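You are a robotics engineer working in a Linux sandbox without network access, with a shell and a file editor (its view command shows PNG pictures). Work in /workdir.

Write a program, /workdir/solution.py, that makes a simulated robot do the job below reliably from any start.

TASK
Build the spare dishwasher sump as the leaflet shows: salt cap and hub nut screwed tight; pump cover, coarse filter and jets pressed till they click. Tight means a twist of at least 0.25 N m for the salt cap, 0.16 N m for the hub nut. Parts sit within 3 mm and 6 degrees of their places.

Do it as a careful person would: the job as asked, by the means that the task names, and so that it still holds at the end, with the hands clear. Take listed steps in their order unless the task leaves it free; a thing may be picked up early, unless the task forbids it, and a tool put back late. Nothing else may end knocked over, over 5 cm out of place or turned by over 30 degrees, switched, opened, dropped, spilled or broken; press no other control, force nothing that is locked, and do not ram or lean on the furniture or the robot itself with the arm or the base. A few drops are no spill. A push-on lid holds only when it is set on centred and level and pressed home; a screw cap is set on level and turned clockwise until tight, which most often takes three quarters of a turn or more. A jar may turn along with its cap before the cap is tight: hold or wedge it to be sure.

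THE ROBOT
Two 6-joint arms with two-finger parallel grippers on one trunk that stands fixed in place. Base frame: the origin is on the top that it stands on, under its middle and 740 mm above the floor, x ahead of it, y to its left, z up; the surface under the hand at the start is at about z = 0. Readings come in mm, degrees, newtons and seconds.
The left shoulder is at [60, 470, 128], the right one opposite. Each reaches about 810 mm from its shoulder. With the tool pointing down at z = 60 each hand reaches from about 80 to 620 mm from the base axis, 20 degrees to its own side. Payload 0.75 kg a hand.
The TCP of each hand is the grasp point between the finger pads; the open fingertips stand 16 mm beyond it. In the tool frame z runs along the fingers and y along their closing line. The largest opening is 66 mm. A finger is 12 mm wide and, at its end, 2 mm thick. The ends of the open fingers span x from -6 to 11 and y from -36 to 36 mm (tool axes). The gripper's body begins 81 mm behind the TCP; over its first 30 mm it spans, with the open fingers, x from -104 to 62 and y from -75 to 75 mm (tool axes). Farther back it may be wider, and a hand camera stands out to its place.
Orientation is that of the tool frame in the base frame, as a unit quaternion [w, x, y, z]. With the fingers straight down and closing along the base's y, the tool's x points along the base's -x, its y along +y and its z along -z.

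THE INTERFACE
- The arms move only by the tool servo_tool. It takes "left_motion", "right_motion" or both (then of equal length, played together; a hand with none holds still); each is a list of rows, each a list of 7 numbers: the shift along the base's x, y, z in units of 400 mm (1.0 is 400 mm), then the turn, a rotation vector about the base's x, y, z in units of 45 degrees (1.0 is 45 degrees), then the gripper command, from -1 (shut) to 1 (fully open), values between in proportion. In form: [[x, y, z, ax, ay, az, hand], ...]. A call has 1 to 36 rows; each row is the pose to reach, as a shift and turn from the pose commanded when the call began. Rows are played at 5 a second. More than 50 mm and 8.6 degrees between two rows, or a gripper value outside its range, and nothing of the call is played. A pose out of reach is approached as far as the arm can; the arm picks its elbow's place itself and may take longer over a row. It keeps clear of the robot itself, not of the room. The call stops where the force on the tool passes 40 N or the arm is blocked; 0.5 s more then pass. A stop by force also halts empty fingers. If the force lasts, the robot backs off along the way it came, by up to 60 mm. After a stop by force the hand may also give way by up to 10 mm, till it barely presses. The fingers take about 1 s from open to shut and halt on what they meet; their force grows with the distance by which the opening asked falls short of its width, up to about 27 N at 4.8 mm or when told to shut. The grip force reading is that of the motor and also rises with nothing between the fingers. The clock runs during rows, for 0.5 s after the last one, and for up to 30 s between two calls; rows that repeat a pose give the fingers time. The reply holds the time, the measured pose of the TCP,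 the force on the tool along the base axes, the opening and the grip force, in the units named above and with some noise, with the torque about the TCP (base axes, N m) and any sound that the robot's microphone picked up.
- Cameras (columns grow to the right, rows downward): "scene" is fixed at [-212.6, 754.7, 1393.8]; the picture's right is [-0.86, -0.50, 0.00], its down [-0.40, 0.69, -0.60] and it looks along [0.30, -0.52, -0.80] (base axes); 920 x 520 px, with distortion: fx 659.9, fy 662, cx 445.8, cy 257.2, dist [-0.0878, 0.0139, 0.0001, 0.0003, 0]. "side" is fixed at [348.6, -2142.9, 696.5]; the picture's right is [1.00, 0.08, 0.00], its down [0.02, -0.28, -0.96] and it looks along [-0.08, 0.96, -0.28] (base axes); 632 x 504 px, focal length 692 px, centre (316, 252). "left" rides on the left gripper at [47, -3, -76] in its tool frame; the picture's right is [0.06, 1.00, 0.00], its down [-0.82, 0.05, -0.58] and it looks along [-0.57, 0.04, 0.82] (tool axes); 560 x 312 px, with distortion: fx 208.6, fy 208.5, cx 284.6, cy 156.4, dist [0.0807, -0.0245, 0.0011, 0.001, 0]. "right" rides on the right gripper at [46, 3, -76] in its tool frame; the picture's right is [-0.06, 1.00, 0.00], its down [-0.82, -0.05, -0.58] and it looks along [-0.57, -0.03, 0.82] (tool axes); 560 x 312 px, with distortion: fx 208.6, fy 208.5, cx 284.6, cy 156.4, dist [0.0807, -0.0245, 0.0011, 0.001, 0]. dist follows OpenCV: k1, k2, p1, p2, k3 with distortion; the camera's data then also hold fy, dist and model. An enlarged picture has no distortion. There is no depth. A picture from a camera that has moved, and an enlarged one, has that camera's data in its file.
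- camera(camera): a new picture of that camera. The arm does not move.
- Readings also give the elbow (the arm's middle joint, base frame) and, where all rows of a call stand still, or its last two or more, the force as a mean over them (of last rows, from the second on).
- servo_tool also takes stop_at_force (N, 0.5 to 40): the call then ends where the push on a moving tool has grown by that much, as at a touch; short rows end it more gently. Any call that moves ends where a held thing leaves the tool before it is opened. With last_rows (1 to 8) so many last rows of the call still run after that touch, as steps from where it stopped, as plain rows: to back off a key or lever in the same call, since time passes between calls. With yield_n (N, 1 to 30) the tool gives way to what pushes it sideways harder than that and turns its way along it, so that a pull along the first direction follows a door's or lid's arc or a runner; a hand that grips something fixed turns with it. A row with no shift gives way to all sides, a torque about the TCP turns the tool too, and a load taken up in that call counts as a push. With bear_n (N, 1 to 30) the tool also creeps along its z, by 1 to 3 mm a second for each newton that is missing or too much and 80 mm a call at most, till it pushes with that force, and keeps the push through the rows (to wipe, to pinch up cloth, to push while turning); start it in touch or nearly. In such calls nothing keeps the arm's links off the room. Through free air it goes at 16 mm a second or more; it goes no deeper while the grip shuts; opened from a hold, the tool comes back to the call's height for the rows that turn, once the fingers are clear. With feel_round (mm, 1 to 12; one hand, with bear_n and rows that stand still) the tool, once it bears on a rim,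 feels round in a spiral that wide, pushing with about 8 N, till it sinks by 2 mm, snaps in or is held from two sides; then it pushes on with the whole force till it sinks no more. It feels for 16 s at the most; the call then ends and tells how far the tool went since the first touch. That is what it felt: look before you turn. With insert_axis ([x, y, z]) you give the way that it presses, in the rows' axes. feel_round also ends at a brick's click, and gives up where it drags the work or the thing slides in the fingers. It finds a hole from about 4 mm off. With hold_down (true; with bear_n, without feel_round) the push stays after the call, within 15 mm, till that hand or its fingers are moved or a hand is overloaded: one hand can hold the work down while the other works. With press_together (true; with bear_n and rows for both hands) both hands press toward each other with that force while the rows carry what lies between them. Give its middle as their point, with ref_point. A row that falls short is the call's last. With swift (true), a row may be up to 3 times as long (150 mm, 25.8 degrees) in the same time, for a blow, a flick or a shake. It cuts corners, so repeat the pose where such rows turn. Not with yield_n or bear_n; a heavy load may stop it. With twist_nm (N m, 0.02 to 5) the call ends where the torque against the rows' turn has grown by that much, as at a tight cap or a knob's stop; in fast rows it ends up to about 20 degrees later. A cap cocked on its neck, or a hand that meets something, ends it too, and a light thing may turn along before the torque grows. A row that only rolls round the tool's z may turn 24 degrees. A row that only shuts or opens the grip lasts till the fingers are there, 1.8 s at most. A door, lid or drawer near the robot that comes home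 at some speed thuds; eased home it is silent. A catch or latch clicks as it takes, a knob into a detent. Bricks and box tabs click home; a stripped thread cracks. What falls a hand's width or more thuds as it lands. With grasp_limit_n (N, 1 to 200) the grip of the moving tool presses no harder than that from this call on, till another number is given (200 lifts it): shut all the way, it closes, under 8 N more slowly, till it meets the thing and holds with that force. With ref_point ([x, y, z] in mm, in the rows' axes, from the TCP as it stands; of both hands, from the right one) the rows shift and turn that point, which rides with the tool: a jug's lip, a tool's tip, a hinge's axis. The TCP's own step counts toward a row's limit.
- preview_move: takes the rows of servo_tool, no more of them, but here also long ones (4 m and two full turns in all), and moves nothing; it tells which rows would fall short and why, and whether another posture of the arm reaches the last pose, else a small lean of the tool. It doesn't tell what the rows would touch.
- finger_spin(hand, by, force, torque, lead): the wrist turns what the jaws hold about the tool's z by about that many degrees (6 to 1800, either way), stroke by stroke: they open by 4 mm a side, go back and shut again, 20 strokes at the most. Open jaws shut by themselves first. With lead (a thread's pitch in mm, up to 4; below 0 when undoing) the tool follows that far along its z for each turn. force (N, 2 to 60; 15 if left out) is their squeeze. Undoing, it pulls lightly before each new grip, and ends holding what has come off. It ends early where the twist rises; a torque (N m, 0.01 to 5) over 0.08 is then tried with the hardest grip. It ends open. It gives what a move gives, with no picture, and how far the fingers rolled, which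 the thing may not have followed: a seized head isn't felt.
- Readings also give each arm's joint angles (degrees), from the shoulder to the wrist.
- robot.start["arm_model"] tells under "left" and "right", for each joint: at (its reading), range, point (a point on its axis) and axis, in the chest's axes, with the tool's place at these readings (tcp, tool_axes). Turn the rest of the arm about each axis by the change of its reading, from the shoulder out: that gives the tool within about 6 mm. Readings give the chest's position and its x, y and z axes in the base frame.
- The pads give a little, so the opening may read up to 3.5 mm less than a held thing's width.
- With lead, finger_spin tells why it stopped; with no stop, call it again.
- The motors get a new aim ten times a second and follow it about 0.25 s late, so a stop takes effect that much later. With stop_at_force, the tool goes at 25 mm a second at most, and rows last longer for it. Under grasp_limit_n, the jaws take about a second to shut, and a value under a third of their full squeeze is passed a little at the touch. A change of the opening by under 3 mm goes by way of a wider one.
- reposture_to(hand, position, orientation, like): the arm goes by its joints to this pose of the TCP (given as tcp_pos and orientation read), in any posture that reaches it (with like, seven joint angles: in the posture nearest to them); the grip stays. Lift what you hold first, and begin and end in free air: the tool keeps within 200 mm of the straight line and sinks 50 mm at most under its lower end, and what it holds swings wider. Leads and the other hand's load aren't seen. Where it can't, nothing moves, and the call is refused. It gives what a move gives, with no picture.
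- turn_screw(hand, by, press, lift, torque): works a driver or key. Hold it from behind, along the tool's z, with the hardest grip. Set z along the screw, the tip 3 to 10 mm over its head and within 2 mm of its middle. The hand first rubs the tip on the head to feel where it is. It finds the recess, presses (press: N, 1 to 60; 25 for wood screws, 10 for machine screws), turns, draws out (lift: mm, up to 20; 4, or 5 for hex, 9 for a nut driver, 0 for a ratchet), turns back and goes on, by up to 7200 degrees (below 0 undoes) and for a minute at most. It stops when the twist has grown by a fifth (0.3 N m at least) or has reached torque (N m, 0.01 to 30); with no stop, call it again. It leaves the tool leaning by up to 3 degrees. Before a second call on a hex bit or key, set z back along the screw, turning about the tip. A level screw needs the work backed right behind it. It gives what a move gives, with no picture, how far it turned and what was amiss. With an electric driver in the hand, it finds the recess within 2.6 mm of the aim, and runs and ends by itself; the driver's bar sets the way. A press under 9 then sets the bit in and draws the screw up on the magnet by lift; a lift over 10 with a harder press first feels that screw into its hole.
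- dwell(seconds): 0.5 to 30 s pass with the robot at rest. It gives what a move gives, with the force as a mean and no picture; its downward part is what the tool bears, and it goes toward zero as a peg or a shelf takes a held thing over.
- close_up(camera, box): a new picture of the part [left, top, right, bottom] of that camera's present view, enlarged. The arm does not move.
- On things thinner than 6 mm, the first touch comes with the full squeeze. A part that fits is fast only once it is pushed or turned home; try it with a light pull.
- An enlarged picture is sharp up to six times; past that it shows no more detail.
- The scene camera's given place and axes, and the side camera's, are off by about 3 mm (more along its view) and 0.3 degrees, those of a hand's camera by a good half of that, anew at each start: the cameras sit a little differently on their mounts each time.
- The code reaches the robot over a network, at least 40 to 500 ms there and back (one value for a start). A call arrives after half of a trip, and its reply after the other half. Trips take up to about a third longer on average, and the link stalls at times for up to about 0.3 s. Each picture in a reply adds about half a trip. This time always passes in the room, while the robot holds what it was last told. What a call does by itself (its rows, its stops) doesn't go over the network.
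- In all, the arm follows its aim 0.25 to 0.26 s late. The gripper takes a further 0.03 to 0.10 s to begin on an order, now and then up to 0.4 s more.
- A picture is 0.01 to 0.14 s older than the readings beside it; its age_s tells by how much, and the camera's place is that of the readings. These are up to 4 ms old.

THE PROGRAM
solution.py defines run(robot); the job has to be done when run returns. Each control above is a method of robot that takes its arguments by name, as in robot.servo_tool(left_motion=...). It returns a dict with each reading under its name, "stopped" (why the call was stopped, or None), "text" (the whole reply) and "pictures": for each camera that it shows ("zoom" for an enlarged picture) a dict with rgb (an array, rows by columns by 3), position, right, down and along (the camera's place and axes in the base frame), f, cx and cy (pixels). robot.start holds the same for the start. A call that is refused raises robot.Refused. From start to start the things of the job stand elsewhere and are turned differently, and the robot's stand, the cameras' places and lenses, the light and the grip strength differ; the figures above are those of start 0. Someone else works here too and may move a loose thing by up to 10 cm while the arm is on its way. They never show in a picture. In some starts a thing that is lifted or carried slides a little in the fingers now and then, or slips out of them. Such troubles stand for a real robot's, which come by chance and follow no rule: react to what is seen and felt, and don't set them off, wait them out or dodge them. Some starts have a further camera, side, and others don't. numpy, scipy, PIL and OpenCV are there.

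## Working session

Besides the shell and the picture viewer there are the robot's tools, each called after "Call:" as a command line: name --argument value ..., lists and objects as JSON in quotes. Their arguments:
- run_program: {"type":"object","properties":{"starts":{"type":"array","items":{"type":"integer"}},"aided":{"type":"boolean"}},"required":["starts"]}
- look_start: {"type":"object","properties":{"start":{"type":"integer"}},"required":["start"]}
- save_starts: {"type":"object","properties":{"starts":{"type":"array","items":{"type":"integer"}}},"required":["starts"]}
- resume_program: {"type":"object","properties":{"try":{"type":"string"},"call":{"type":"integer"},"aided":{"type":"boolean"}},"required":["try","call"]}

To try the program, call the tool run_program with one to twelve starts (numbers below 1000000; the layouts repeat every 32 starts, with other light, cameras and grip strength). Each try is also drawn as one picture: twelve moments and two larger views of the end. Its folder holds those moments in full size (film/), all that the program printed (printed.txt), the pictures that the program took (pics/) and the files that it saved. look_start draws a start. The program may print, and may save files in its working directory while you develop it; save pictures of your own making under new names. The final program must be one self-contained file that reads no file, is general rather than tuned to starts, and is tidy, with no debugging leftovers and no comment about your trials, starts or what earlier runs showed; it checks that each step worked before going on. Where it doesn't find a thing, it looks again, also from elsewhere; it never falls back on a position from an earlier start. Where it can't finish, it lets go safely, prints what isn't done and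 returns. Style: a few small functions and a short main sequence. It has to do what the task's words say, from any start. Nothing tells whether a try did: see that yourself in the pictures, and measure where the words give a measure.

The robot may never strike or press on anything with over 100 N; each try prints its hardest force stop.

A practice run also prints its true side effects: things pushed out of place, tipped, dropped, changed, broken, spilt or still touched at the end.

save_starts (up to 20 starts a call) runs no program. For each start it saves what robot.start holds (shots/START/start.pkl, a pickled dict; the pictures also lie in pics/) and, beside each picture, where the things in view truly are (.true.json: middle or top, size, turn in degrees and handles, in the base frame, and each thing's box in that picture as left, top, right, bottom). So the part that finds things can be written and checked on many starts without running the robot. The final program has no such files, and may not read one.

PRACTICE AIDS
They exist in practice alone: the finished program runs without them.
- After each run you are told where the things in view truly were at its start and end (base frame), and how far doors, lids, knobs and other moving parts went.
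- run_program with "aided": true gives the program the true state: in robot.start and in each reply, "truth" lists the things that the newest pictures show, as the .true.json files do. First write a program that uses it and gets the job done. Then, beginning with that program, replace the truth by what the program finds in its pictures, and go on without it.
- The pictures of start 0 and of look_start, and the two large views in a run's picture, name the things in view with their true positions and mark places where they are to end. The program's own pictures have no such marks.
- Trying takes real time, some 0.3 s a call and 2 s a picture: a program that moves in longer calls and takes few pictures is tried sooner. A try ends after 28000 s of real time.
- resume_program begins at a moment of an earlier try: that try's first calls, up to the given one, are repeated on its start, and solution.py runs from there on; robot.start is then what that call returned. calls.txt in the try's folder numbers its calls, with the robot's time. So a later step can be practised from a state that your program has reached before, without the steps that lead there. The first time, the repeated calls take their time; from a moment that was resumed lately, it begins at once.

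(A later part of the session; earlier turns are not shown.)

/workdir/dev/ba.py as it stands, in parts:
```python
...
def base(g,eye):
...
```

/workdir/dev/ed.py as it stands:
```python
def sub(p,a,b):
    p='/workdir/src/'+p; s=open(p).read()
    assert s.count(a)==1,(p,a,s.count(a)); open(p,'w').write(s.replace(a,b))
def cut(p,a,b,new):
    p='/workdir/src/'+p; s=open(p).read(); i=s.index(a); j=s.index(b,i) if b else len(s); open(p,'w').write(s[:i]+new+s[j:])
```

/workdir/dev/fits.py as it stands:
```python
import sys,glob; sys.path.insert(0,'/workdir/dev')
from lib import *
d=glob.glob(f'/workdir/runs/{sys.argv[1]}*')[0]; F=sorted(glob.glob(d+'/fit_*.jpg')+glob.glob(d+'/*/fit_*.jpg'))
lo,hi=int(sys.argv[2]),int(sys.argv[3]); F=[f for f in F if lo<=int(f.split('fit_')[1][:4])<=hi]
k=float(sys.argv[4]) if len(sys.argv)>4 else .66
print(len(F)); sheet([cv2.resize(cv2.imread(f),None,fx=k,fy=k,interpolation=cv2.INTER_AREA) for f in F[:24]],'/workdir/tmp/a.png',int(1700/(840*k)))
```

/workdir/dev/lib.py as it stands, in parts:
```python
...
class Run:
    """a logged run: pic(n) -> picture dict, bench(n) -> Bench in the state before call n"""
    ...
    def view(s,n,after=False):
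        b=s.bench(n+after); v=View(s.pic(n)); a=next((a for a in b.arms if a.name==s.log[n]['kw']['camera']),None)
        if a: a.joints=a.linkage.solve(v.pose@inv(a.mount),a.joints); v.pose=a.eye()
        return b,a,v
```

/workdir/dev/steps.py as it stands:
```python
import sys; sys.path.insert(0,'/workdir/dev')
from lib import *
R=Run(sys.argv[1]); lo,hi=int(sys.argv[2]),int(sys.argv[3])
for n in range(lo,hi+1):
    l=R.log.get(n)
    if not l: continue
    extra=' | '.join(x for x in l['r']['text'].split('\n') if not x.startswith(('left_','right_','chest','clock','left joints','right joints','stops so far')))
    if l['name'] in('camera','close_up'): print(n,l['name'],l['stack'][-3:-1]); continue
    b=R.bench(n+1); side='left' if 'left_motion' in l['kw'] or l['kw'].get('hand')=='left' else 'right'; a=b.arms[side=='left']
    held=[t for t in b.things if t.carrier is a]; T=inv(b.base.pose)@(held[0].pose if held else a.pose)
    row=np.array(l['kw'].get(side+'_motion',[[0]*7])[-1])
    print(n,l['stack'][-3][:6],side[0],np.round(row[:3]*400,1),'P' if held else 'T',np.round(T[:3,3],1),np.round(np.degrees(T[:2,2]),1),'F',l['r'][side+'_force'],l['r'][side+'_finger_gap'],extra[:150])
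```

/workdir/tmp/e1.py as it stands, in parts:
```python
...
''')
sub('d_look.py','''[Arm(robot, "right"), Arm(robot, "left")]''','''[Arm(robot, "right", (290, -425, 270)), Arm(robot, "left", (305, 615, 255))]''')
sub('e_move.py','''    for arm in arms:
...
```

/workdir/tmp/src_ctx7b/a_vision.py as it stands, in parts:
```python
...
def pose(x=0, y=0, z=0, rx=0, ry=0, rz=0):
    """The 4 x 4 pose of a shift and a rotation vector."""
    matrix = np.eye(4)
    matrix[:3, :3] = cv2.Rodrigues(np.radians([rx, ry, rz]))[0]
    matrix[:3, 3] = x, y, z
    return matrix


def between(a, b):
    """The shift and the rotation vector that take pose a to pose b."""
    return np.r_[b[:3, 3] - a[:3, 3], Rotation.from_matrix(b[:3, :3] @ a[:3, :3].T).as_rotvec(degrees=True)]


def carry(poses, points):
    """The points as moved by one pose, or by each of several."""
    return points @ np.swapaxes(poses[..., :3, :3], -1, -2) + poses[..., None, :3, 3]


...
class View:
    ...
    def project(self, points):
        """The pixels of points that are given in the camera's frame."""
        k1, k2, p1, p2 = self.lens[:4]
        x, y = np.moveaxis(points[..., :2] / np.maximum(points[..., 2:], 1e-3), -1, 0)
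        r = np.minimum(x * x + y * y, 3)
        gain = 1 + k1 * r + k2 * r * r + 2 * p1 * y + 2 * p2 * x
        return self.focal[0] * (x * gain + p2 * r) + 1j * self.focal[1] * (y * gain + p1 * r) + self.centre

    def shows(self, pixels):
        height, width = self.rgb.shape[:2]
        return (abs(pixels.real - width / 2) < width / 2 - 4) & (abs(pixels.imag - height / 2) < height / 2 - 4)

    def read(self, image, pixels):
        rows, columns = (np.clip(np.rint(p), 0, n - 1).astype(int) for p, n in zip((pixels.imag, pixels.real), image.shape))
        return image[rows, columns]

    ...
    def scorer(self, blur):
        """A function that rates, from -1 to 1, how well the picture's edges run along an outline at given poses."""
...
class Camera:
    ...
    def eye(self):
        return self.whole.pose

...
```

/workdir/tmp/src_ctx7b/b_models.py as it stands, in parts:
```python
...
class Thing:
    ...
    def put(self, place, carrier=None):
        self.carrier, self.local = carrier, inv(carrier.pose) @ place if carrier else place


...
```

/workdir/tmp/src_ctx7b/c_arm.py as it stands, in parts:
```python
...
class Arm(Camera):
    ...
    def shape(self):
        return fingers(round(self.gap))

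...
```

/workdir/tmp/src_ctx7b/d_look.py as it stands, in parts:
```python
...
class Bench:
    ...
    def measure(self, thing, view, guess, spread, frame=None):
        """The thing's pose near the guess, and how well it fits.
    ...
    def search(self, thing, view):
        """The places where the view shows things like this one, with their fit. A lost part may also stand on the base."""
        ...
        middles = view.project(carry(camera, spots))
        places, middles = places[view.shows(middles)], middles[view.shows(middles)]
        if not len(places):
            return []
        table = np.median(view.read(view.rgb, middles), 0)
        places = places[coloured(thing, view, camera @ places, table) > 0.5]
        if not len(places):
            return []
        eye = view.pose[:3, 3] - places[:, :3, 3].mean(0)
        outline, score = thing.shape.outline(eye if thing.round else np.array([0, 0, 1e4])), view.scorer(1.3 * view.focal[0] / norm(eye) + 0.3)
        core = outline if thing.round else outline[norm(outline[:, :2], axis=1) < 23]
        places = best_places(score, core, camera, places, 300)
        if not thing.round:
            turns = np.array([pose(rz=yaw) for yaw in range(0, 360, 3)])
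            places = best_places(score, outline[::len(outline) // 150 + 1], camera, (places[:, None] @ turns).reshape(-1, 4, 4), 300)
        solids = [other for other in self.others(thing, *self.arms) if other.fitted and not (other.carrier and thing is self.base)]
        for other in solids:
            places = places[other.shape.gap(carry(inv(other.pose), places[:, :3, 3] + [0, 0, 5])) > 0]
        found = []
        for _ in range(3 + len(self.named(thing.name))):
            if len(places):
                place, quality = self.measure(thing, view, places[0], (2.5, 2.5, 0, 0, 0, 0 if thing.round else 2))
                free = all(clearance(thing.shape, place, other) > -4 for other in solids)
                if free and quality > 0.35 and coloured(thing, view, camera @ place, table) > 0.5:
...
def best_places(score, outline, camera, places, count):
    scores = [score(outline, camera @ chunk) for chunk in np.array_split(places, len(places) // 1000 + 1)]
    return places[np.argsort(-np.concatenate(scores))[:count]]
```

View /workdir/tmp/a.png

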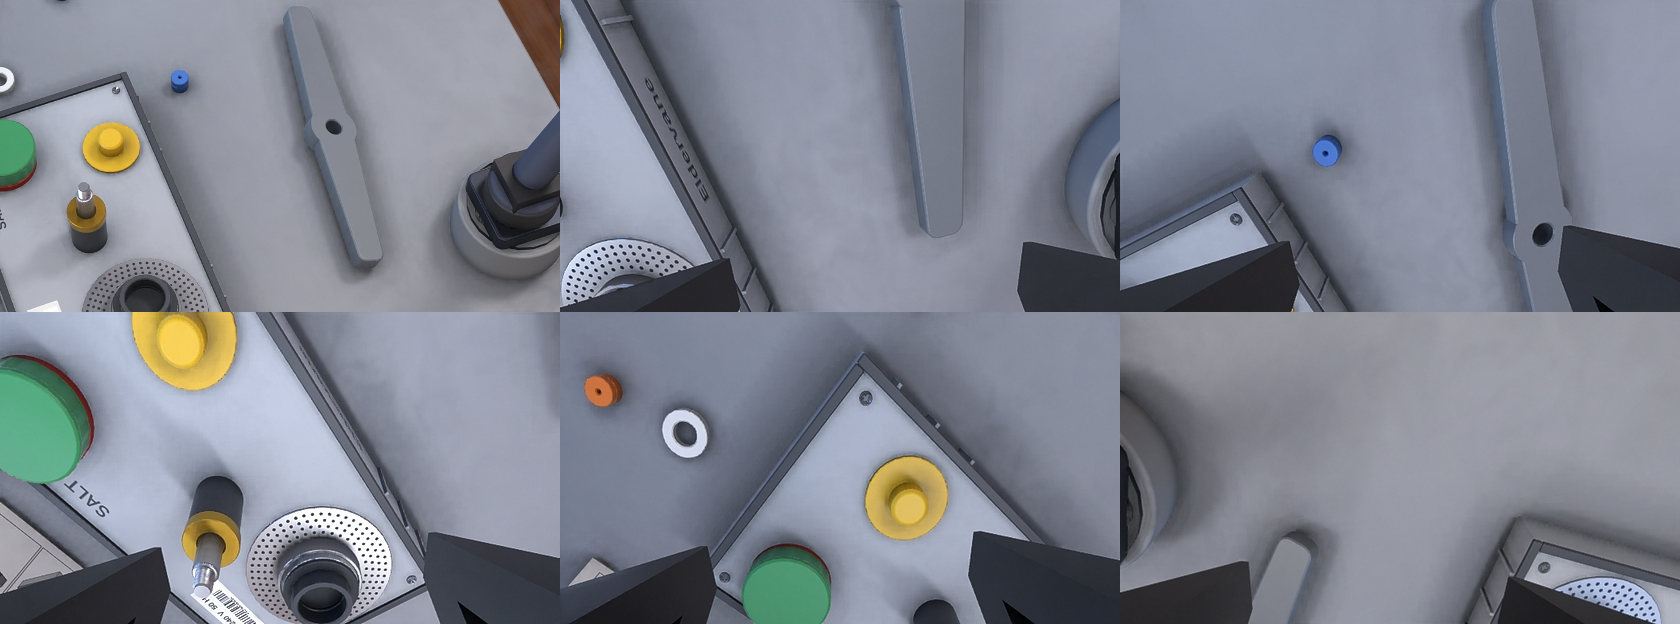

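```bash
cd /workdir && python3 - <<'E'
import cv2,numpy as np
F=['000_scene','006_zoom','007_zoom','008_zoom']
I=[cv2.resize(cv2.imread(f'runs/023_start134/pics/{f}.png'),(800,452)) for f in F]
cv2.imwrite('tmp/b.png',np.vstack([np.hstack(I[:2]),np.hstack(I[2:])]))
E
cat > tmp/t.py <<'E'
exec(open('/workdir/dev/lib.py').read())
R=Run('023_start134'); b,a,v=R.view(5)
T=pose(330,-83,0,0,0,0)
P,q=b.measure(b.base,v,T,(4,4,0,0,0,2)); print(between(T,P),q)
cam=inv(v.pose)
spots=np.mgrid[30:660:3,-520:400:3,0:1].reshape(3,-1).T.astype(float); m=v.project(carry(cam,spots)); table=np.median(v.read(v.rgb,m[v.shows(m)]),0); print(table)
hsv=cv2.cvtColor(v.rgb/np.float32(table+1),cv2.COLOR_RGB2HSV)
print(v.read(hsv,v.project(carry(cam@P,b.base.face))),v.read(v.rgb,v.project(carry(cam@P,b.base.face))))
print(b.search(b.base,v))
E
python3 tmp/t.py
```

```text
[-19.98   8.81   0.     0.     0.     0.04] 0.444199167761471
[130.54 128.23 134.79]
[[229.63   0.04   0.52]
 [356.38   0.03   0.35]
 [358.16   0.03   0.35]
 [332.04   0.02   0.34]
 [285.28   0.03   0.34]
 [237.58   0.05   0.34]
 [229.52   0.09   0.36]
 [235.17   0.13   0.38]
 [223.96   0.13   0.38]
 [259.17   0.05   0.4 ]
 [225.06   0.11   0.46]] [[65.59 64.89 70.47]
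 [45.42 43.21 45.49]
 [45.92 43.59 45.85]
 [45.13 43.46 46.09]
 [44.61 42.67 46.45]
 [42.27 41.62 46.13]
 [42.94 42.94 48.87]
 [44.04 43.79 52.19]
 [43.67 44.6  51.75]
 [50.98 49.24 54.53]
 [53.82 54.5  62.42]]
[]
```

View /workdir/tmp/b.png

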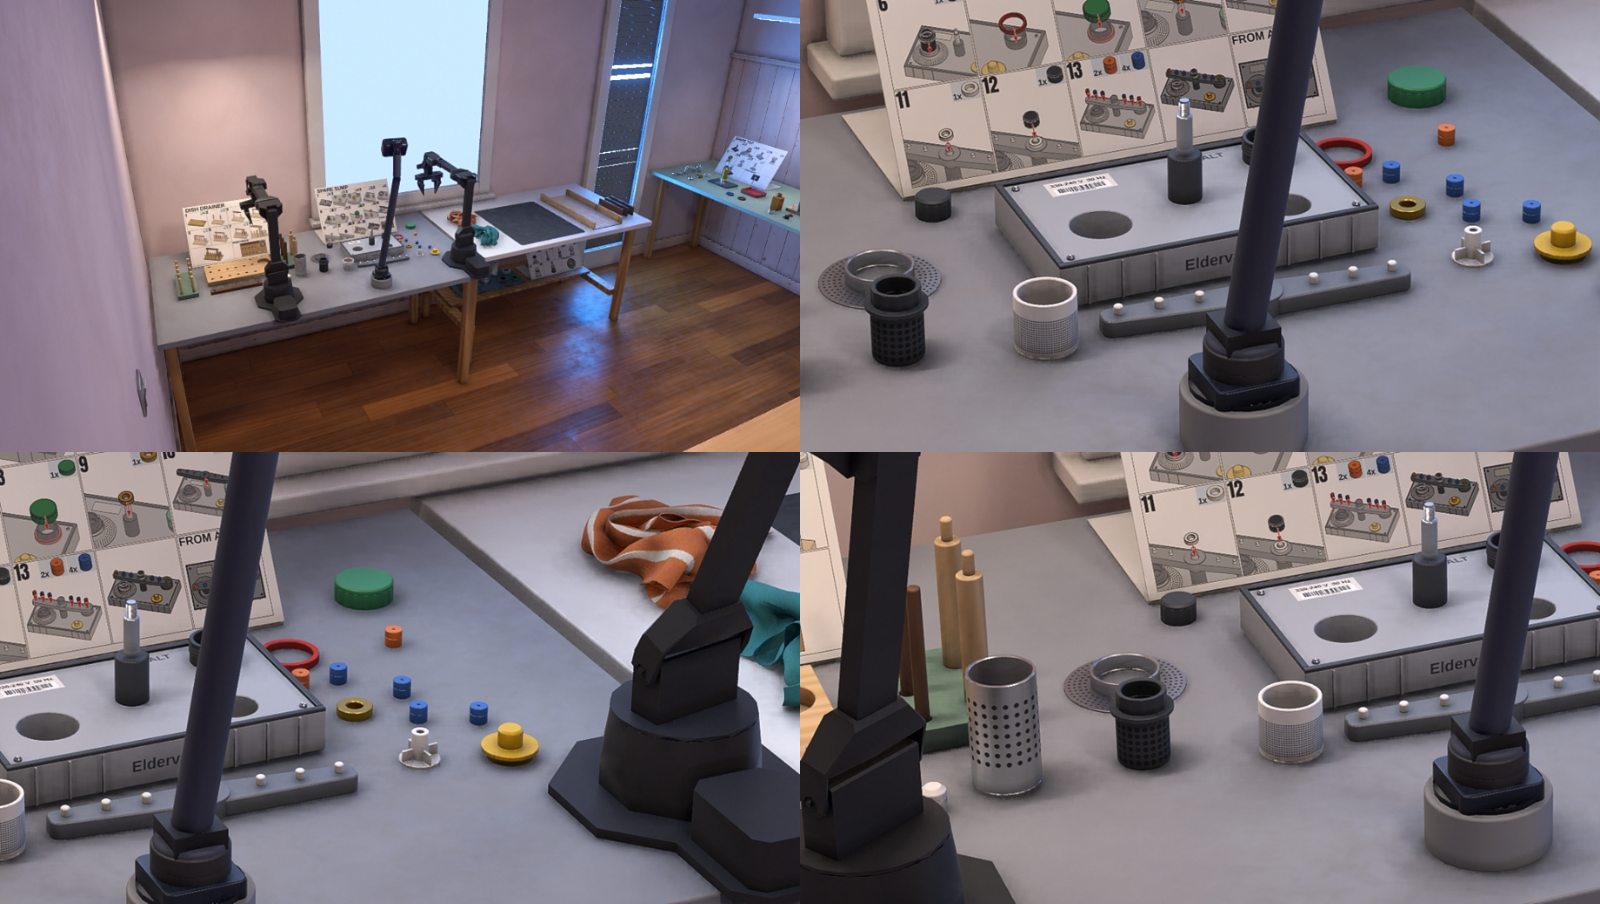

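Call:
save_starts --starts '[1000,1001,1002,1003,1004,1005,1006,1007,1008,1009,1010,1011,1012,1013,1014,1015,1016,1017,1018,1019]'

```text
shots/1000: start.pkl, pics/000_scene.true.json, pics/000_right.true.json, pics/000_left.true.json, pics/000_side.true.json
shots/1001: start.pkl, pics/000_scene.true.json, pics/000_right.true.json, pics/000_left.true.json, pics/000_side.true.json
shots/1002: start.pkl, pics/000_scene.true.json, pics/000_right.true.json, pics/000_left.true.json, pics/000_side.true.json
shots/1003: start.pkl, pics/000_scene.true.json, pics/000_right.true.json, pics/000_left.true.json, pics/000_side.true.json
shots/1004: start.pkl, pics/000_scene.true.json, pics/000_right.true.json, pics/000_left.true.json, pics/000_side.true.json
shots/1005: start.pkl, pics/000_scene.true.json, pics/000_right.true.json, pics/000_left.true.json, pics/000_side.true.json
shots/1006: start.pkl, pics/000_scene.true.json, pics/000_right.true.json, pics/000_left.true.json, pics/000_side.true.json
shots/1007: start.pkl, pics/000_scene.true.json, pics/000_right.true.json, pics/000_left.true.json, pics/000_side.true.json
shots/1008: start.pkl, pics/000_scene.true.json, pics/000_right.true.json, pics/000_left.true.json, pics/000_side.true.json
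shots/1009: start.pkl, pics/000_scene.true.json, pics/000_right.true.json, pics/000_left.true.json, pics/000_side.true.json
shots/1010: start.pkl, pics/000_scene.true.json, pics/000_right.true.json, pics/000_left.true.json, pics/000_side.true.json
shots/1011: start.pkl, pics/000_scene.true.json, pics/000_right.true.json, pics/000_left.true.json, pics/000_side.true.json
shots/1012: start.pkl, pics/000_scene.true.json, pics/000_right.true.json, pics/000_left.true.json, pics/000_side.true.json
shots/1013: start.pkl, pics/000_scene.true.json, pics/000_right.true.json, pics/000_left.true.json, pics/000_side.true.json
shots/1014: start.pkl, pics/000_scene.true.json, pics/000_right.true.json, pics/000_left.true.json, pics/000_side.true.json
shots/1015: start.pkl, pics/000_scene.true.json, pics/000_right.true.json, pics/000_left.true.json, pics/000_side.true.json
shots/1016: start.pkl, pics/000_scene.true.json, pics/000_right.true.json, pics/000_left.true.json, pics/000_side.true.json
shots/1017: start.pkl, pics/000_scene.true.json, pics/000_right.true.json, pics/000_left.true.json, pics/000_side.true.json
shots/1018: start.pkl, pics/000_scene.true.json, pics/000_right.true.json, pics/000_left.true.json, pics/000_side.true.json
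shots/1019: start.pkl, pics/000_scene.true.json, pics/000_right.true.json, pics/000_left.true.json, pics/000_side.true.json
```

```bash
cd /workdir && cat > dev/cams.py <<'E'
import glob,json,numpy as np,re,sys
rows={}
for f in glob.glob('/workdir/shots/*/pics/000_scene.json')+glob.glob('/workdir/runs/*/pics/000_scene.json'):
    s=int(re.findall(r'(?:shots/|start)(\d+)',f)[0]); j=json.load(open(f)); d=np.array(j['position'])-[350,-85,0]
    rows[s]=(np.degrees(np.arctan2(d[2],np.hypot(*d[:2]))),np.degrees(np.arctan2(d[1],d[0]))%360,np.linalg.norm(d),j['f'],j['f']/np.linalg.norm(d),s%32)
L=sorted(rows.items(),key=lambda r:r[1][0])
print(len(L))
for s,r in L[:int(sys.argv[1])]+L[-3:]: print(s,'elev %.0f az %.0f dist %.0f f %.0f px/mm %.2f layout %d'%r)
print(np.percentile([r for s,r in L],[0,10,50,90,100],axis=0).round(2))
E
python3 dev/cams.py 22
```

```text
100
1004 elev 24 az 267 dist 2219 f 660 px/mm 0.30 layout 12
134 elev 27 az 159 dist 2986 f 660 px/mm 0.22 layout 6
24 elev 31 az 282 dist 1854 f 660 px/mm 0.36 layout 24
95 elev 45 az 139 dist 2015 f 660 px/mm 0.33 layout 31
85 elev 46 az 138 dist 2003 f 660 px/mm 0.33 layout 21
136 elev 46 az 135 dist 1950 f 660 px/mm 0.34 layout 8
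77 elev 47 az 132 dist 1883 f 660 px/mm 0.35 layout 13
86 elev 47 az 97 dist 1370 f 660 px/mm 0.48 layout 22
1012 elev 47 az 127 dist 1788 f 660 px/mm 0.37 layout 20
21 elev 47 az 129 dist 1844 f 660 px/mm 0.36 layout 21
1019 elev 48 az 125 dist 1779 f 660 px/mm 0.37 layout 27
1001 elev 48 az 134 dist 1918 f 660 px/mm 0.34 layout 9
25 elev 48 az 131 dist 1855 f 660 px/mm 0.36 layout 25
79 elev 48 az 123 dist 1729 f 660 px/mm 0.38 layout 15
130 elev 48 az 136 dist 1953 f 660 px/mm 0.34 layout 2
75 elev 49 az 139 dist 2013 f 660 px/mm 0.33 layout 11
26 elev 49 az 130 dist 1830 f 660 px/mm 0.36 layout 26
70 elev 49 az 137 dist 1938 f 660 px/mm 0.34 layout 6
31 elev 49 az 71 dist 1556 f 660 px/mm 0.42 layout 31
137 elev 49 az 127 dist 1818 f 660 px/mm 0.36 layout 9
6 elev 49 az 131 dist 1857 f 660 px/mm 0.36 layout 6
64 elev 49 az 131 dist 1878 f 660 px/mm 0.35 layout 0
67 elev 70 az 74 dist 1324 f 625 px/mm 0.47 layout 3
129 elev 71 az 90 dist 1433 f 660 px/mm 0.46 layout 1
12 elev 74 az 33 dist 1285 f 654 px/mm 0.51 layout 12
[[2.35400e+01 3.29600e+01 1.13966e+03 5.95400e+02 2.20000e-01 0.00000e+00]
 [4.79500e+01 7.56700e+01 1.31238e+03 6.59260e+02 3.40000e-01 3.00000e+00]
 [5.33100e+01 1.26500e+02 1.73899e+03 6.59900e+02 3.80000e-01 1.40000e+01]
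 [6.12300e+01 1.39630e+02 1.95933e+03 6.59900e+02 4.90000e-01 2.70000e+01]
 [7.43400e+01 2.87270e+02 2.98633e+03 6.60500e+02 5.80000e-01 3.10000e+01]]
```

Call:
save_starts --starts '[1020,1021,1022,1023,1024,1025,1026,1027,1028,1029,1030,1031,1032,1033,1034,1035,1036,1037,1038,1039]'

```text
shots/1020: start.pkl, pics/000_scene.true.json, pics/000_right.true.json, pics/000_left.true.json, pics/000_side.true.json
shots/1021: start.pkl, pics/000_scene.true.json, pics/000_right.true.json, pics/000_left.true.json, pics/000_side.true.json
shots/1022: start.pkl, pics/000_scene.true.json, pics/000_right.true.json, pics/000_left.true.json, pics/000_side.true.json
shots/1023: start.pkl, pics/000_scene.true.json, pics/000_right.true.json, pics/000_left.true.json, pics/000_side.true.json
shots/1024: start.pkl, pics/000_scene.true.json, pics/000_right.true.json, pics/000_left.true.json, pics/000_side.true.json
shots/1025: start.pkl, pics/000_scene.true.json, pics/000_right.true.json, pics/000_left.true.json, pics/000_side.true.json
shots/1026: start.pkl, pics/000_scene.true.json, pics/000_right.true.json, pics/000_left.true.json, pics/000_side.true.json
shots/1027: start.pkl, pics/000_scene.true.json, pics/000_right.true.json, pics/000_left.true.json, pics/000_side.true.json
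shots/1028: start.pkl, pics/000_scene.true.json, pics/000_right.true.json, pics/000_left.true.json, pics/000_side.true.json
shots/1029: start.pkl, pics/000_scene.true.json, pics/000_right.true.json, pics/000_left.true.json, pics/000_side.true.json
shots/1030: start.pkl, pics/000_scene.true.json, pics/000_right.true.json, pics/000_left.true.json, pics/000_side.true.json
shots/1031: start.pkl, pics/000_scene.true.json, pics/000_right.true.json, pics/000_left.true.json, pics/000_side.true.json
shots/1032: start.pkl, pics/000_scene.true.json, pics/000_right.true.json, pics/000_left.true.json, pics/000_side.true.json
shots/1033: start.pkl, pics/000_scene.true.json, pics/000_right.true.json, pics/000_left.true.json, pics/000_side.true.json
shots/1034: start.pkl, pics/000_scene.true.json, pics/000_right.true.json, pics/000_left.true.json, pics/000_side.true.json
shots/1035: start.pkl, pics/000_scene.true.json, pics/000_right.true.json, pics/000_left.true.json, pics/000_side.true.json
shots/1036: start.pkl, pics/000_scene.true.json, pics/000_right.true.json, pics/000_left.true.json, pics/000_side.true.json
shots/1037: start.pkl, pics/000_scene.true.json, pics/000_right.true.json, pics/000_left.true.json, pics/000_side.true.json
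shots/1038: start.pkl, pics/000_scene.true.json, pics/000_right.true.json, pics/000_left.true.json, pics/000_side.true.json
shots/1039: start.pkl, pics/000_scene.true.json, pics/000_right.true.json, pics/000_left.true.json, pics/000_side.true.json
```

Call:
save_starts --starts '[1040,1041,1042,1043,1044,1045,1046,1047,1048,1049,1050,1051,1052,1053,1054,1055,1056,1057,1058,1059]'

```text
shots/1040: start.pkl, pics/000_scene.true.json, pics/000_right.true.json, pics/000_left.true.json, pics/000_side.true.json
shots/1041: start.pkl, pics/000_scene.true.json, pics/000_right.true.json, pics/000_left.true.json, pics/000_side.true.json
shots/1042: start.pkl, pics/000_scene.true.json, pics/000_right.true.json, pics/000_left.true.json, pics/000_side.true.json
shots/1043: start.pkl, pics/000_scene.true.json, pics/000_right.true.json, pics/000_left.true.json, pics/000_side.true.json
shots/1044: start.pkl, pics/000_scene.true.json, pics/000_right.true.json, pics/000_left.true.json, pics/000_side.true.json
shots/1045: start.pkl, pics/000_scene.true.json, pics/000_right.true.json, pics/000_left.true.json, pics/000_side.true.json
shots/1046: start.pkl, pics/000_scene.true.json, pics/000_right.true.json, pics/000_left.true.json, pics/000_side.true.json
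shots/1047: start.pkl, pics/000_scene.true.json, pics/000_right.true.json, pics/000_left.true.json, pics/000_side.true.json
shots/1048: start.pkl, pics/000_scene.true.json, pics/000_right.true.json, pics/000_left.true.json, pics/000_side.true.json
shots/1049: start.pkl, pics/000_scene.true.json, pics/000_right.true.json, pics/000_left.true.json, pics/000_side.true.json
shots/1050: start.pkl, pics/000_scene.true.json, pics/000_right.true.json, pics/000_left.true.json, pics/000_side.true.json
shots/1051: start.pkl, pics/000_scene.true.json, pics/000_right.true.json, pics/000_left.true.json, pics/000_side.true.json
shots/1052: start.pkl, pics/000_scene.true.json, pics/000_right.true.json, pics/000_left.true.json, pics/000_side.true.json
shots/1053: start.pkl, pics/000_scene.true.json, pics/000_right.true.json, pics/000_left.true.json, pics/000_side.true.json
shots/1054: start.pkl, pics/000_scene.true.json, pics/000_right.true.json, pics/000_left.true.json, pics/000_side.true.json
shots/1055: start.pkl, pics/000_scene.true.json, pics/000_right.true.json, pics/000_left.true.json, pics/000_side.true.json
shots/1056: start.pkl, pics/000_scene.true.json, pics/000_right.true.json, pics/000_left.true.json, pics/000_side.true.json
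shots/1057: start.pkl, pics/000_scene.true.json, pics/000_right.true.json, pics/000_left.true.json, pics/000_side.true.json
shots/1058: start.pkl, pics/000_scene.true.json, pics/000_right.true.json, pics/000_left.true.json, pics/000_side.true.json
shots/1059: start.pkl, pics/000_scene.true.json, pics/000_right.true.json, pics/000_left.true.json, pics/000_side.true.json
```

Call:
save_starts --starts '[1060,1061,1062,1063,1064,1065,1066,1067,1068,1069,1070,1071,1072,1073,1074,1075,1076,1077,1078,1079]'

```text
shots/1060: start.pkl, pics/000_scene.true.json, pics/000_right.true.json, pics/000_left.true.json, pics/000_side.true.json
shots/1061: start.pkl, pics/000_scene.true.json, pics/000_right.true.json, pics/000_left.true.json, pics/000_side.true.json
shots/1062: start.pkl, pics/000_scene.true.json, pics/000_right.true.json, pics/000_left.true.json, pics/000_side.true.json
shots/1063: start.pkl, pics/000_scene.true.json, pics/000_right.true.json, pics/000_left.true.json, pics/000_side.true.json
shots/1064: start.pkl, pics/000_scene.true.json, pics/000_right.true.json, pics/000_left.true.json, pics/000_side.true.json
shots/1065: start.pkl, pics/000_scene.true.json, pics/000_right.true.json, pics/000_left.true.json, pics/000_side.true.json
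shots/1066: start.pkl, pics/000_scene.true.json, pics/000_right.true.json, pics/000_left.true.json, pics/000_side.true.json
shots/1067: start.pkl, pics/000_scene.true.json, pics/000_right.true.json, pics/000_left.true.json, pics/000_side.true.json
shots/1068: start.pkl, pics/000_scene.true.json, pics/000_right.true.json, pics/000_left.true.json, pics/000_side.true.json
shots/1069: start.pkl, pics/000_scene.true.json, pics/000_right.true.json, pics/000_left.true.json, pics/000_side.true.json
shots/1070: start.pkl, pics/000_scene.true.json, pics/000_right.true.json, pics/000_left.true.json, pics/000_side.true.json
shots/1071: start.pkl, pics/000_scene.true.json, pics/000_right.true.json, pics/000_left.true.json, pics/000_side.true.json
shots/1072: start.pkl, pics/000_scene.true.json, pics/000_right.true.json, pics/000_left.true.json, pics/000_side.true.json
shots/1073: start.pkl, pics/000_scene.true.json, pics/000_right.true.json, pics/000_left.true.json, pics/000_side.true.json
shots/1074: start.pkl, pics/000_scene.true.json, pics/000_right.true.json, pics/000_left.true.json, pics/000_side.true.json
shots/1075: start.pkl, pics/000_scene.true.json, pics/000_right.true.json, pics/000_left.true.json, pics/000_side.true.json
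shots/1076: start.pkl, pics/000_scene.true.json, pics/000_right.true.json, pics/000_left.true.json, pics/000_side.true.json
shots/1077: start.pkl, pics/000_scene.true.json, pics/000_right.true.json, pics/000_left.true.json, pics/000_side.true.json
shots/1078: start.pkl, pics/000_scene.true.json, pics/000_right.true.json, pics/000_left.true.json, pics/000_side.true.json
shots/1079: start.pkl, pics/000_scene.true.json, pics/000_right.true.json, pics/000_left.true.json, pics/000_side.true.json
```

```bash
cd /workdir && python3 dev/cams.py 300 | awk 'NR==1 || $3<44 || $5>150 || $5<60' | head -20
```

```text
160
1004 elev 24 az 267 dist 2219 f 660 px/mm 0.30 layout 12
1060 elev 25 az 165 dist 2573 f 660 px/mm 0.26 layout 4
134 elev 27 az 159 dist 2986 f 660 px/mm 0.22 layout 6
1034 elev 31 az 282 dist 1853 f 660 px/mm 0.36 layout 10
1045 elev 31 az 162 dist 2633 f 660 px/mm 0.25 layout 21
24 elev 31 az 282 dist 1854 f 660 px/mm 0.36 layout 24
1041 elev 34 az 160 dist 2345 f 660 px/mm 0.28 layout 17
139 elev 56 az 287 dist 1566 f 660 px/mm 0.42 layout 11
9 elev 67 az 47 dist 1200 f 604 px/mm 0.50 layout 9
1020 elev 68 az 56 dist 1249 f 596 px/mm 0.48 layout 28
1048 elev 70 az 46 dist 1254 f 611 px/mm 0.49 layout 24
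1075 elev 72 az 43 dist 1279 f 638 px/mm 0.50 layout 19
12 elev 74 az 33 dist 1285 f 654 px/mm 0.51 layout 12
1075 elev 72 az 43 dist 1279 f 638 px/mm 0.50 layout 19
12 elev 74 az 33 dist 1285 f 654 px/mm 0.51 layout 12
[[2.35400e+01 3.29600e+01 1.13966e+03 5.95400e+02 2.20000e-01 0.00000e+00]
 [4.69000e+01 8.11600e+01 1.34671e+03 6.59900e+02 3.30000e-01 3.00000e+00]
 [5.30800e+01 1.27650e+02 1.76505e+03 6.59900e+02 3.70000e-01 1.40000e+01]
 [6.06500e+01 1.40590e+02 1.97600e+03 6.59900e+02 4.80000e-01 2.71000e+01]
```

```bash
cd /workdir && cat > tmp/e.py <<'E'
exec(open('/workdir/dev/ed.py').read())
cut('d_look.py','        eye = view.pose[:3, 3] - places','        solids = [other','''        eye = view.pose[:3, 3] - places[:, :3, 3].mean(0)
        outline, score = thing.shape.outline(eye), view.scorer(1.3 * view.focal[0] / norm(eye) + 0.3)
        core = outline if thing.round else outline[norm(outline[:, :2], axis=1) < 23]
        places = best_places(score, core, camera, places, 300)
        if not thing.round:
            outline, turns = thing.shape.outline(np.array([0, 0, 1e4])), np.array([pose(rz=yaw) for yaw in range(0, 360, 3)])
            places = best_places(score, outline[::len(outline) // 150 + 1], camera, (places[:, None] @ turns).reshape(-1, 4, 4), 300)
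''')
E
python3 tmp/e.py; cat > tmp/t.py <<'E'
exec(open('/workdir/dev/lib.py').read())
R=Run('023_start134')
for n in 5,6,7:
    b,a,v=R.view(n); t=time.time()
    print(n,[(round(q,2),between(np.eye(4),p).round(1)) for q,p in b.search(b.base,v)],time.time()-t)
# uncalibrated hand views
for s in range(128,140):
    if s==134: continue
    R=Run('023_start%d'%s)
    for side in 'left','right':
        n=next(l['n'] for l in R.D['log'] if l['kw'].get('camera')==side)
        b,a,v=R.view(n); B=b.base.pose
        for t in b.things[:18]: t.put(None)
        print(s,side,[(round(float(q),2),between(B,p).round(1)[[0,1,5]]) for q,p in b.search(b.base,v)])
E
python3 tmp/t.py
```

```text
5 [(np.float64(0.45), array([309.4, -73.9,   0. ,   0. ,   0. ,  -0.2]))] 3.2082555294036865
6 [(np.float64(0.44), array([309.4, -73.9,   0. ,   0. ,   0. ,  -0.2]))] 2.6570587158203125
7 [(np.float64(0.47), array([309.6, -74.1,   0. ,   0. ,   0. ,   0. ]))] 2.619065523147583
128 left [(0.6, array([  4.3, -26.1,  -1.6]))]
128 right [(0.48, array([ 14.5, -30.3,   2.4]))]
129 left []
129 right [(0.61, array([ 6.2, 15.8, -1.1]))]
130 left [(0.57, array([19. , 13.8,  2.8]))]
130 right [(0.62, array([11.1, 12.8, -0.3]))]
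131 left [(0.65, array([10.6,  6.4,  3. ]))]
131 right [(0.49, array([-3.3,  7.3, -2.8]))]
132 left [(0.63, array([-8.5, -6.3, -2. ]))]
132 right [(0.71, array([11. , -6.2,  0.4]))]
133 left [(0.48, array([-22.9,   2.2,  -3.3]))]
133 right [(0.6, array([-5.4, -0.4, -0.8]))]
135 left [(0.39, array([-18.9,  10.1,   2.2])), (0.37, array([-137.6, -116.8,  104.3]))]
135 right [(0.64, array([ 2.9, -8.4,  1. ]))]
136 left [(0.54, array([-2.5, 11.6, -1.6]))]
136 right [(0.72, array([-9.8, 10.5, -2.2]))]
137 left [(0.71, array([-0.7, -1.5,  0.2]))]
137 right [(0.57, array([ -0.1, -11.5,   0.1]))]
138 left [(0.5, array([-13.9,  -0.8,  -1.2]))]
138 right [(0.5, array([-3.3, 11. , -2. ]))]
139 left [(0.58, array([ 12.5, -11.9,   1.4]))]
139 right [(0.67, array([ 0.6, -3.7,  2.1]))]
```

```bash
cd /workdir && for x in "129 172 200" "136 205 235" "135 225 262" "139 36 62" "139 120 145" "139 975 1030"; do set -- $x; echo "== $1"; awk -v a=$2 -v b=$3 '{n=substr($1,2)+0} n>=a&&n<=b' runs/023_start$1/say.txt | cut -c1-190; done; python3 dev/steps.py 023_start135 238 241 | cut -c1-250;  python3 dev/steps.py 023_start139 980 990 | cut -c1-250
```

```text
== 129
[175] RIM fine filter [ 0.26  0.1  29.61 -0.11 -0.05  0.01] 5.579999999999999
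[176] felt [ 5.43 -3.85 27.23 -1.42 -0.89 -0.28] 10.18 -23.0, 0.0, 104.5, 0.1, 96.5, 14.1]
[176] seated fine filter [ 5.43 -3.85 27.23 -1.42 -0.89 -0.28] 10.2 
[176] TROUBLE the fine filter did not go home
[183] hold fine filter 50.5 [ 2.4  -0.1  -2.42  0.14  3.95 -0.  ] [0.57, 0.57]
[190] RIM fine filter [-1.15 -0.41 29.38 -0.07  0.   -0.26] 5.095000000000001
[191] STOPPED stopped in row 2 (left hand): it sank and bears again, or is held from two sides; the commanded pose is now the measured one
[191] felt [ 1.01  4.3  15.22 -2.62 -1.22  1.71] -3.2049999999999996  [300.0, -40.0]
[191] HARDER fine filter [ 1.01  4.3  15.22 -2.62 -1.22  1.71] -3.2049999999999996
== 136
[208] RIM flat sieve [ 0.15 -0.89 19.34 -0.33 -0.21  0.05] 10.809999999999999
[209] STOPPED stopped in row 2 (left hand): it sank and bears again, or is held from two sides; the commanded pose is now the measured one
[209] felt [ 2.24 -0.92  8.86 -0.49 -0.2  -0.03] 1.2100000000000004 , -40.0]
[209] HARDER flat sieve [ 2.24 -0.92  8.86 -0.49 -0.2  -0.03] 1.2100000000000004
[212] seated flat sieve [ 2.31 -1.    8.38 -0.77 -0.41 -0.1 ] 10.6 
[212] TROUBLE the flat sieve did not go home
[218] hold flat sieve 57.3 [-1.57  0.12 -0.53 -0.67 -8.87 -0.25] [0.46, 0.57]
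== 135
[233] seated flat sieve [ 0.7   0.41 -1.   -0.45 -0.25 -0.03] 8.8 
[238] check flat sieve [-1.77  0.63 -0.94 -0.12 -0.01  0.  ] 0.68  base [371.68 -85.41   4.36]
[238] PLAN coarse filter 7.9 left 12
[241] TROUBLE the left hand was stopped on its way to [127. 134. 335.]
[241] PLAN coarse filter 9.2 right 12
[245] TROUBLE the right hand has no free way to [131. 112. 125.]
[245] PLAN coarse filter 20.1 left 12
[251] look43 coarse filter [-1.67  0.35 -0.51  0.    0.    0.  ] 0.66
[254] look36 coarse filter [ 0.11 -0.23 -0.46  0.    0.    0.  ] 0.6
== 139
[36] PLAN pump impeller 35.8 right 0
[40] look43 pump impeller [-0.45  0.35 -0.    0.    0.    0.  ] 0.41
[40] TROUBLE the pump impeller is not where it was
[44] PLAN pump impeller 39.5 right 12
[48] look43 pump impeller [-6.86  3.78  0.04  0.    0.    0.  ] 0.1
[48] TROUBLE the pump impeller is not where it was
== 139
[124] check pump impeller [ 0.14  0.38 -0.05 -0.17  0.22  0.  ] 0.76  base [381.14 -78.12   1.53]
[124] PLAN pump cover 17.3 right 0
[129] look43 pump cover [-0.35  3.11  0.    0.    0.    0.  ] 0.01
[129] TROUBLE the pump cover is not where it was
[133] PLAN pump cover 15.1 right 0
[137] look43 pump cover [-0.1   0.75 -0.71  0.    0.    0.  ] 0.73
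[140] look36 pump cover [-0.06  0.17 -0.41  0.    0.    0.  ] 0.63
== 139
[988] seated orange jet [  4.32  12.09 -13.14   5.78  -3.52   0.14] 23.0 
[988] TROUBLE the orange jet did not go home
[989] TROUBLE the right hand was stopped on its way to [377.  43. 157.]
[994] hold orange jet 14.3 [ 0.47 -0.02  4.26 -0.04  2.14 -0.1 ] [0.59, 0.8]
[1011] swung [-0.45  0.59 -0.    0.01 -0.01 -3.41] [0.09, 0.1, 0.07, 0.07, 0.09, 0.09, 0.18, 0.18, 0.36, 0.56, 0.56, 0.17, 0.17, 0.09, 0.11, 0.1, 0.1, 0.07]
[1011] PLAN orange jet 4.6 left 0
[1015] look43 orange jet [ 3.51  6.54  0.1   0.    0.   -0.  ] 0.92
[1018] look36 orange jet [-0.2   0.02  0.11  0.    0.   -0.  ] 0.91
[1029] look33 orange jet [-0.27 -0.02 -0.15  0.    0.    0.  ] 0.89
238 close_up ['confirm', 'shoot']
239 pick l [0. 0. 0.] T [-24.3  87.2  98. ] [-0.1 -0.1] F [0.3, 0.1, -3.2] 66.1 
240 travel l [-63.7 103.5 236.7] T [-72.5 185.  324.2] [-0.4  0.4] F [0.6, -1.3, -5.2] 66.1 left hand out of reach, approached as far as the arm can: row 8 (row 8: joint 5 at its end (1 is at the shoulder); short by 12.0 mm and 0.0 degrees)
241 travel l [-157.6   41.2   12.4] T [-143.5  207.2  334.1] [-0.8  5.1] F [7.5, -15.8, 10.4] 66.1 left hand out of reach, approached as far as the arm can: row 9 (row 9: joint 5 at its end (1 is at the shoulder); short by 9.0 mm and 7.0 degrees)
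980 lower r [-0.  0. -3.] P [ -5.  130.2  95.8] [-2.6 -4.1] F [3.3, 6.3, 16.5] 14.3 
981 lower r [-0.  0. -3.] P [ -4.6 130.5  95.1] [-2.7 -4.3] F [3.4, 7.8, 19.0] 14.3 
982 lower r [-0.  0. -3.] P [ -4.1 130.5  94.8] [-2.9 -4.4] F [4.2, 7.5, 19.7] 14.3 
983 lower r [-0.  0. -3.] P [ -3.2 130.7  94.9] [-3.1 -4.7] F [2.0, 4.3, 21.5] 14.3 
984 lower r [-0.  0. -3.] P [ -2.5 131.3  94.2] [-3.3 -4.9] F [2.3, 5.3, 23.7] 14.3 
985 lower r [-0.   0.  -2.4] P [ -1.7 131.6  93.7] [-3.3 -5.1] F [3.2, 5.1, 24.6] 14.3 
986 lower r [-0.   0.  -1.9] P [ -1.  131.6  93.3] [-3.5 -5.3] F [4.1, 5.9, 25.7] 14.3 
987 lower r [-0.   0.  -1.4] P [ -0.6 131.6  93.3] [-3.5 -5.4] F [2.6, 4.3, 25.4] 14.3 
988 lower r [-0.   0.  -1.4] P [  0. 132.  93.] [-3.7 -5.5] F [4.7, 7.2, 27.1] 14.3 
989 lift r [ 0.1 -0.3 45. ] P [-19.2 130.6  99.8] [-0.8 -2.3] F [-8.3, -3.3, -1.4] 14.3 
990 lift r [ 0.  -0.3 45. ] P [ -3.7 117.2 131.5] [-0.2 -0.5] F [-5.3, -5.6, -4.2] 14.3 
```

```bash
cd /workdir && awk '{n=substr($1,2)+0} n>=940&&n<=987' runs/023_start139/say.txt | cut -c1-190;  python3 dev/steps.py 023_start139 962 979 | cut -c1-200; python3 dev/fits.py 023_start139 960 970
```

```text
[942] look36 orange jet [ 0.19 -0.14 -0.37  0.    0.    0.  ] 0.88
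[952] look33 orange jet [-0.08 -0.19 -0.31  0.    0.    0.  ] 0.79
[958] spray [-0.47  0.03 90.55 -0.18 -0.13  1.9 ] 0.66
[959] spray [-0.47  0.03 90.55 -0.18 -0.13  1.9 ] 0
[959] hold orange jet 14.9 [-1.2  -0.37  1.54  0.07 -1.67 -0.01] [0.91, 0.95]
[970] HARDER orange jet [ 1.67  1.62 -1.69  1.85 -0.91 -0.17] 6.345000000000001
962 lower r [-0.4 -0.3 -2.5] P [ -4.3 119.7 109. ] [-0.1  0.1] F [12.1, 16.3, 1.4] 14.9 
963 lower r [-0.  0. -3.] P [ -4.3 119.5 108.2] [-0.2 -0.1] F [12.5, 15.5, 2.3] 14.9 
964 lower r [-0.  0. -3.] P [ -3.9 119.8 107.6] [-0.3 -0.2] F [10.4, 14.4, 1.9] 14.9 
965 lower r [-0.  0. -3.] P [ -3.7 120.1 106.6] [-0.4 -0.6] F [11.0, 14.8, 3.6] 14.9 
966 lower r [-0.  0. -3.] P [ -3.4 120.5 106.1] [-0.5 -0.7] F [9.8, 12.5, 4.8] 14.9 
967 lower r [-0.  0. -3.] P [ -3.5 120.8 105.9] [-0.7 -1.1] F [9.0, 12.5, 4.5] 14.9 
968 lower r [-0.  0. -3.] P [ -3.2 121.1 105.4] [-0.8 -1.2] F [8.9, 11.0, 6.9] 14.9 
969 lower r [-0.  0. -3.] P [ -3.1 121.4 105. ] [-1.  -1.6] F [8.8, 10.9, 7.5] 14.9 
970 lower r [-0.  0. -3.] P [ -2.8 121.6 104.5] [-1.1 -1.7] F [7.3, 9.2, 9.8] 14.9 
971 lower r [-0.  0. -3.] P [ -2.6 121.8 104.1] [-1.3 -2.1] F [7.0, 7.8, 9.6] 14.9 
972 lower r [-0.  0. -3.] P [ -2. 122. 104.] [-1.5 -2.2] F [5.8, 7.1, 10.3] 14.9 
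973 lower r [-0.  0. -3.] P [ -1.4 122.5 103.6] [-1.6 -2.6] F [6.7, 6.1, 12.6] 14.9 
974 lower r [-0.  0. -3.] P [ -1.1 123.2 103.3] [-1.8 -2.8] F [5.0, 5.6, 14.1] 14.9 
975 lower r [-0.  0. -3.] P [ -1.  123.5 102.9] [-1.9 -3.1] F [5.7, 6.5, 15.0] 14.9 
976 lower r [-0.  0. -3.] P [ -1.2 124.2 102.4] [-2.1 -3.4] F [4.7, 6.0, 14.7] 14.9 
977 lower r [-0.  0. -3.] P [ -1.1 125.1 101.9] [-2.3 -3.6] F [4.8, 5.7, 16.8] 14.8 
978 lower r [-0.  0. -3.] P [ -1.1 126.6 100.9] [-2.5 -3.9] F [4.6, 6.2, 16.5] 15.0 
979 lower r [-0.  0. -3.] P [ -2.3 128.8  99.4] [-2.7 -4.2] F [4.0, 6.9, 16.9] 14.6 
0Traceback (most recent call last):
  File "/workdir/dev/fits.py", line 6, in <module>
    print(len(F)); sheet([cv2.resize(cv2.imread(f),None,fx=k,fy=k,interpolation=cv2.INTER_AREA) for f in F[:24]],'/workdir/tmp/a.png',int(1700/(840*k)))
                   ~~~~~^^^^^^^^^^^^^^^^^^^^^^^^^^^^^^^^^^^^^^^^^^^^^^^^^^^^^^^^^^^^^^^^^^^^^^^^^^^^^^^^^^^^^^^^^^^^^^^^^^^^^^^^^^^^^^^^^^^^^^^^^^^^^^^^
  File "/workdir/dev/lib.py", line 17, in sheet
    h,w=max(i.shape[0] for i in ims),max(i.shape[1] for i in ims)
        ~~~^^^^^^^^^^^^^^^^^^^^^^^^^
ValueError: max() iterable argument is empty
```

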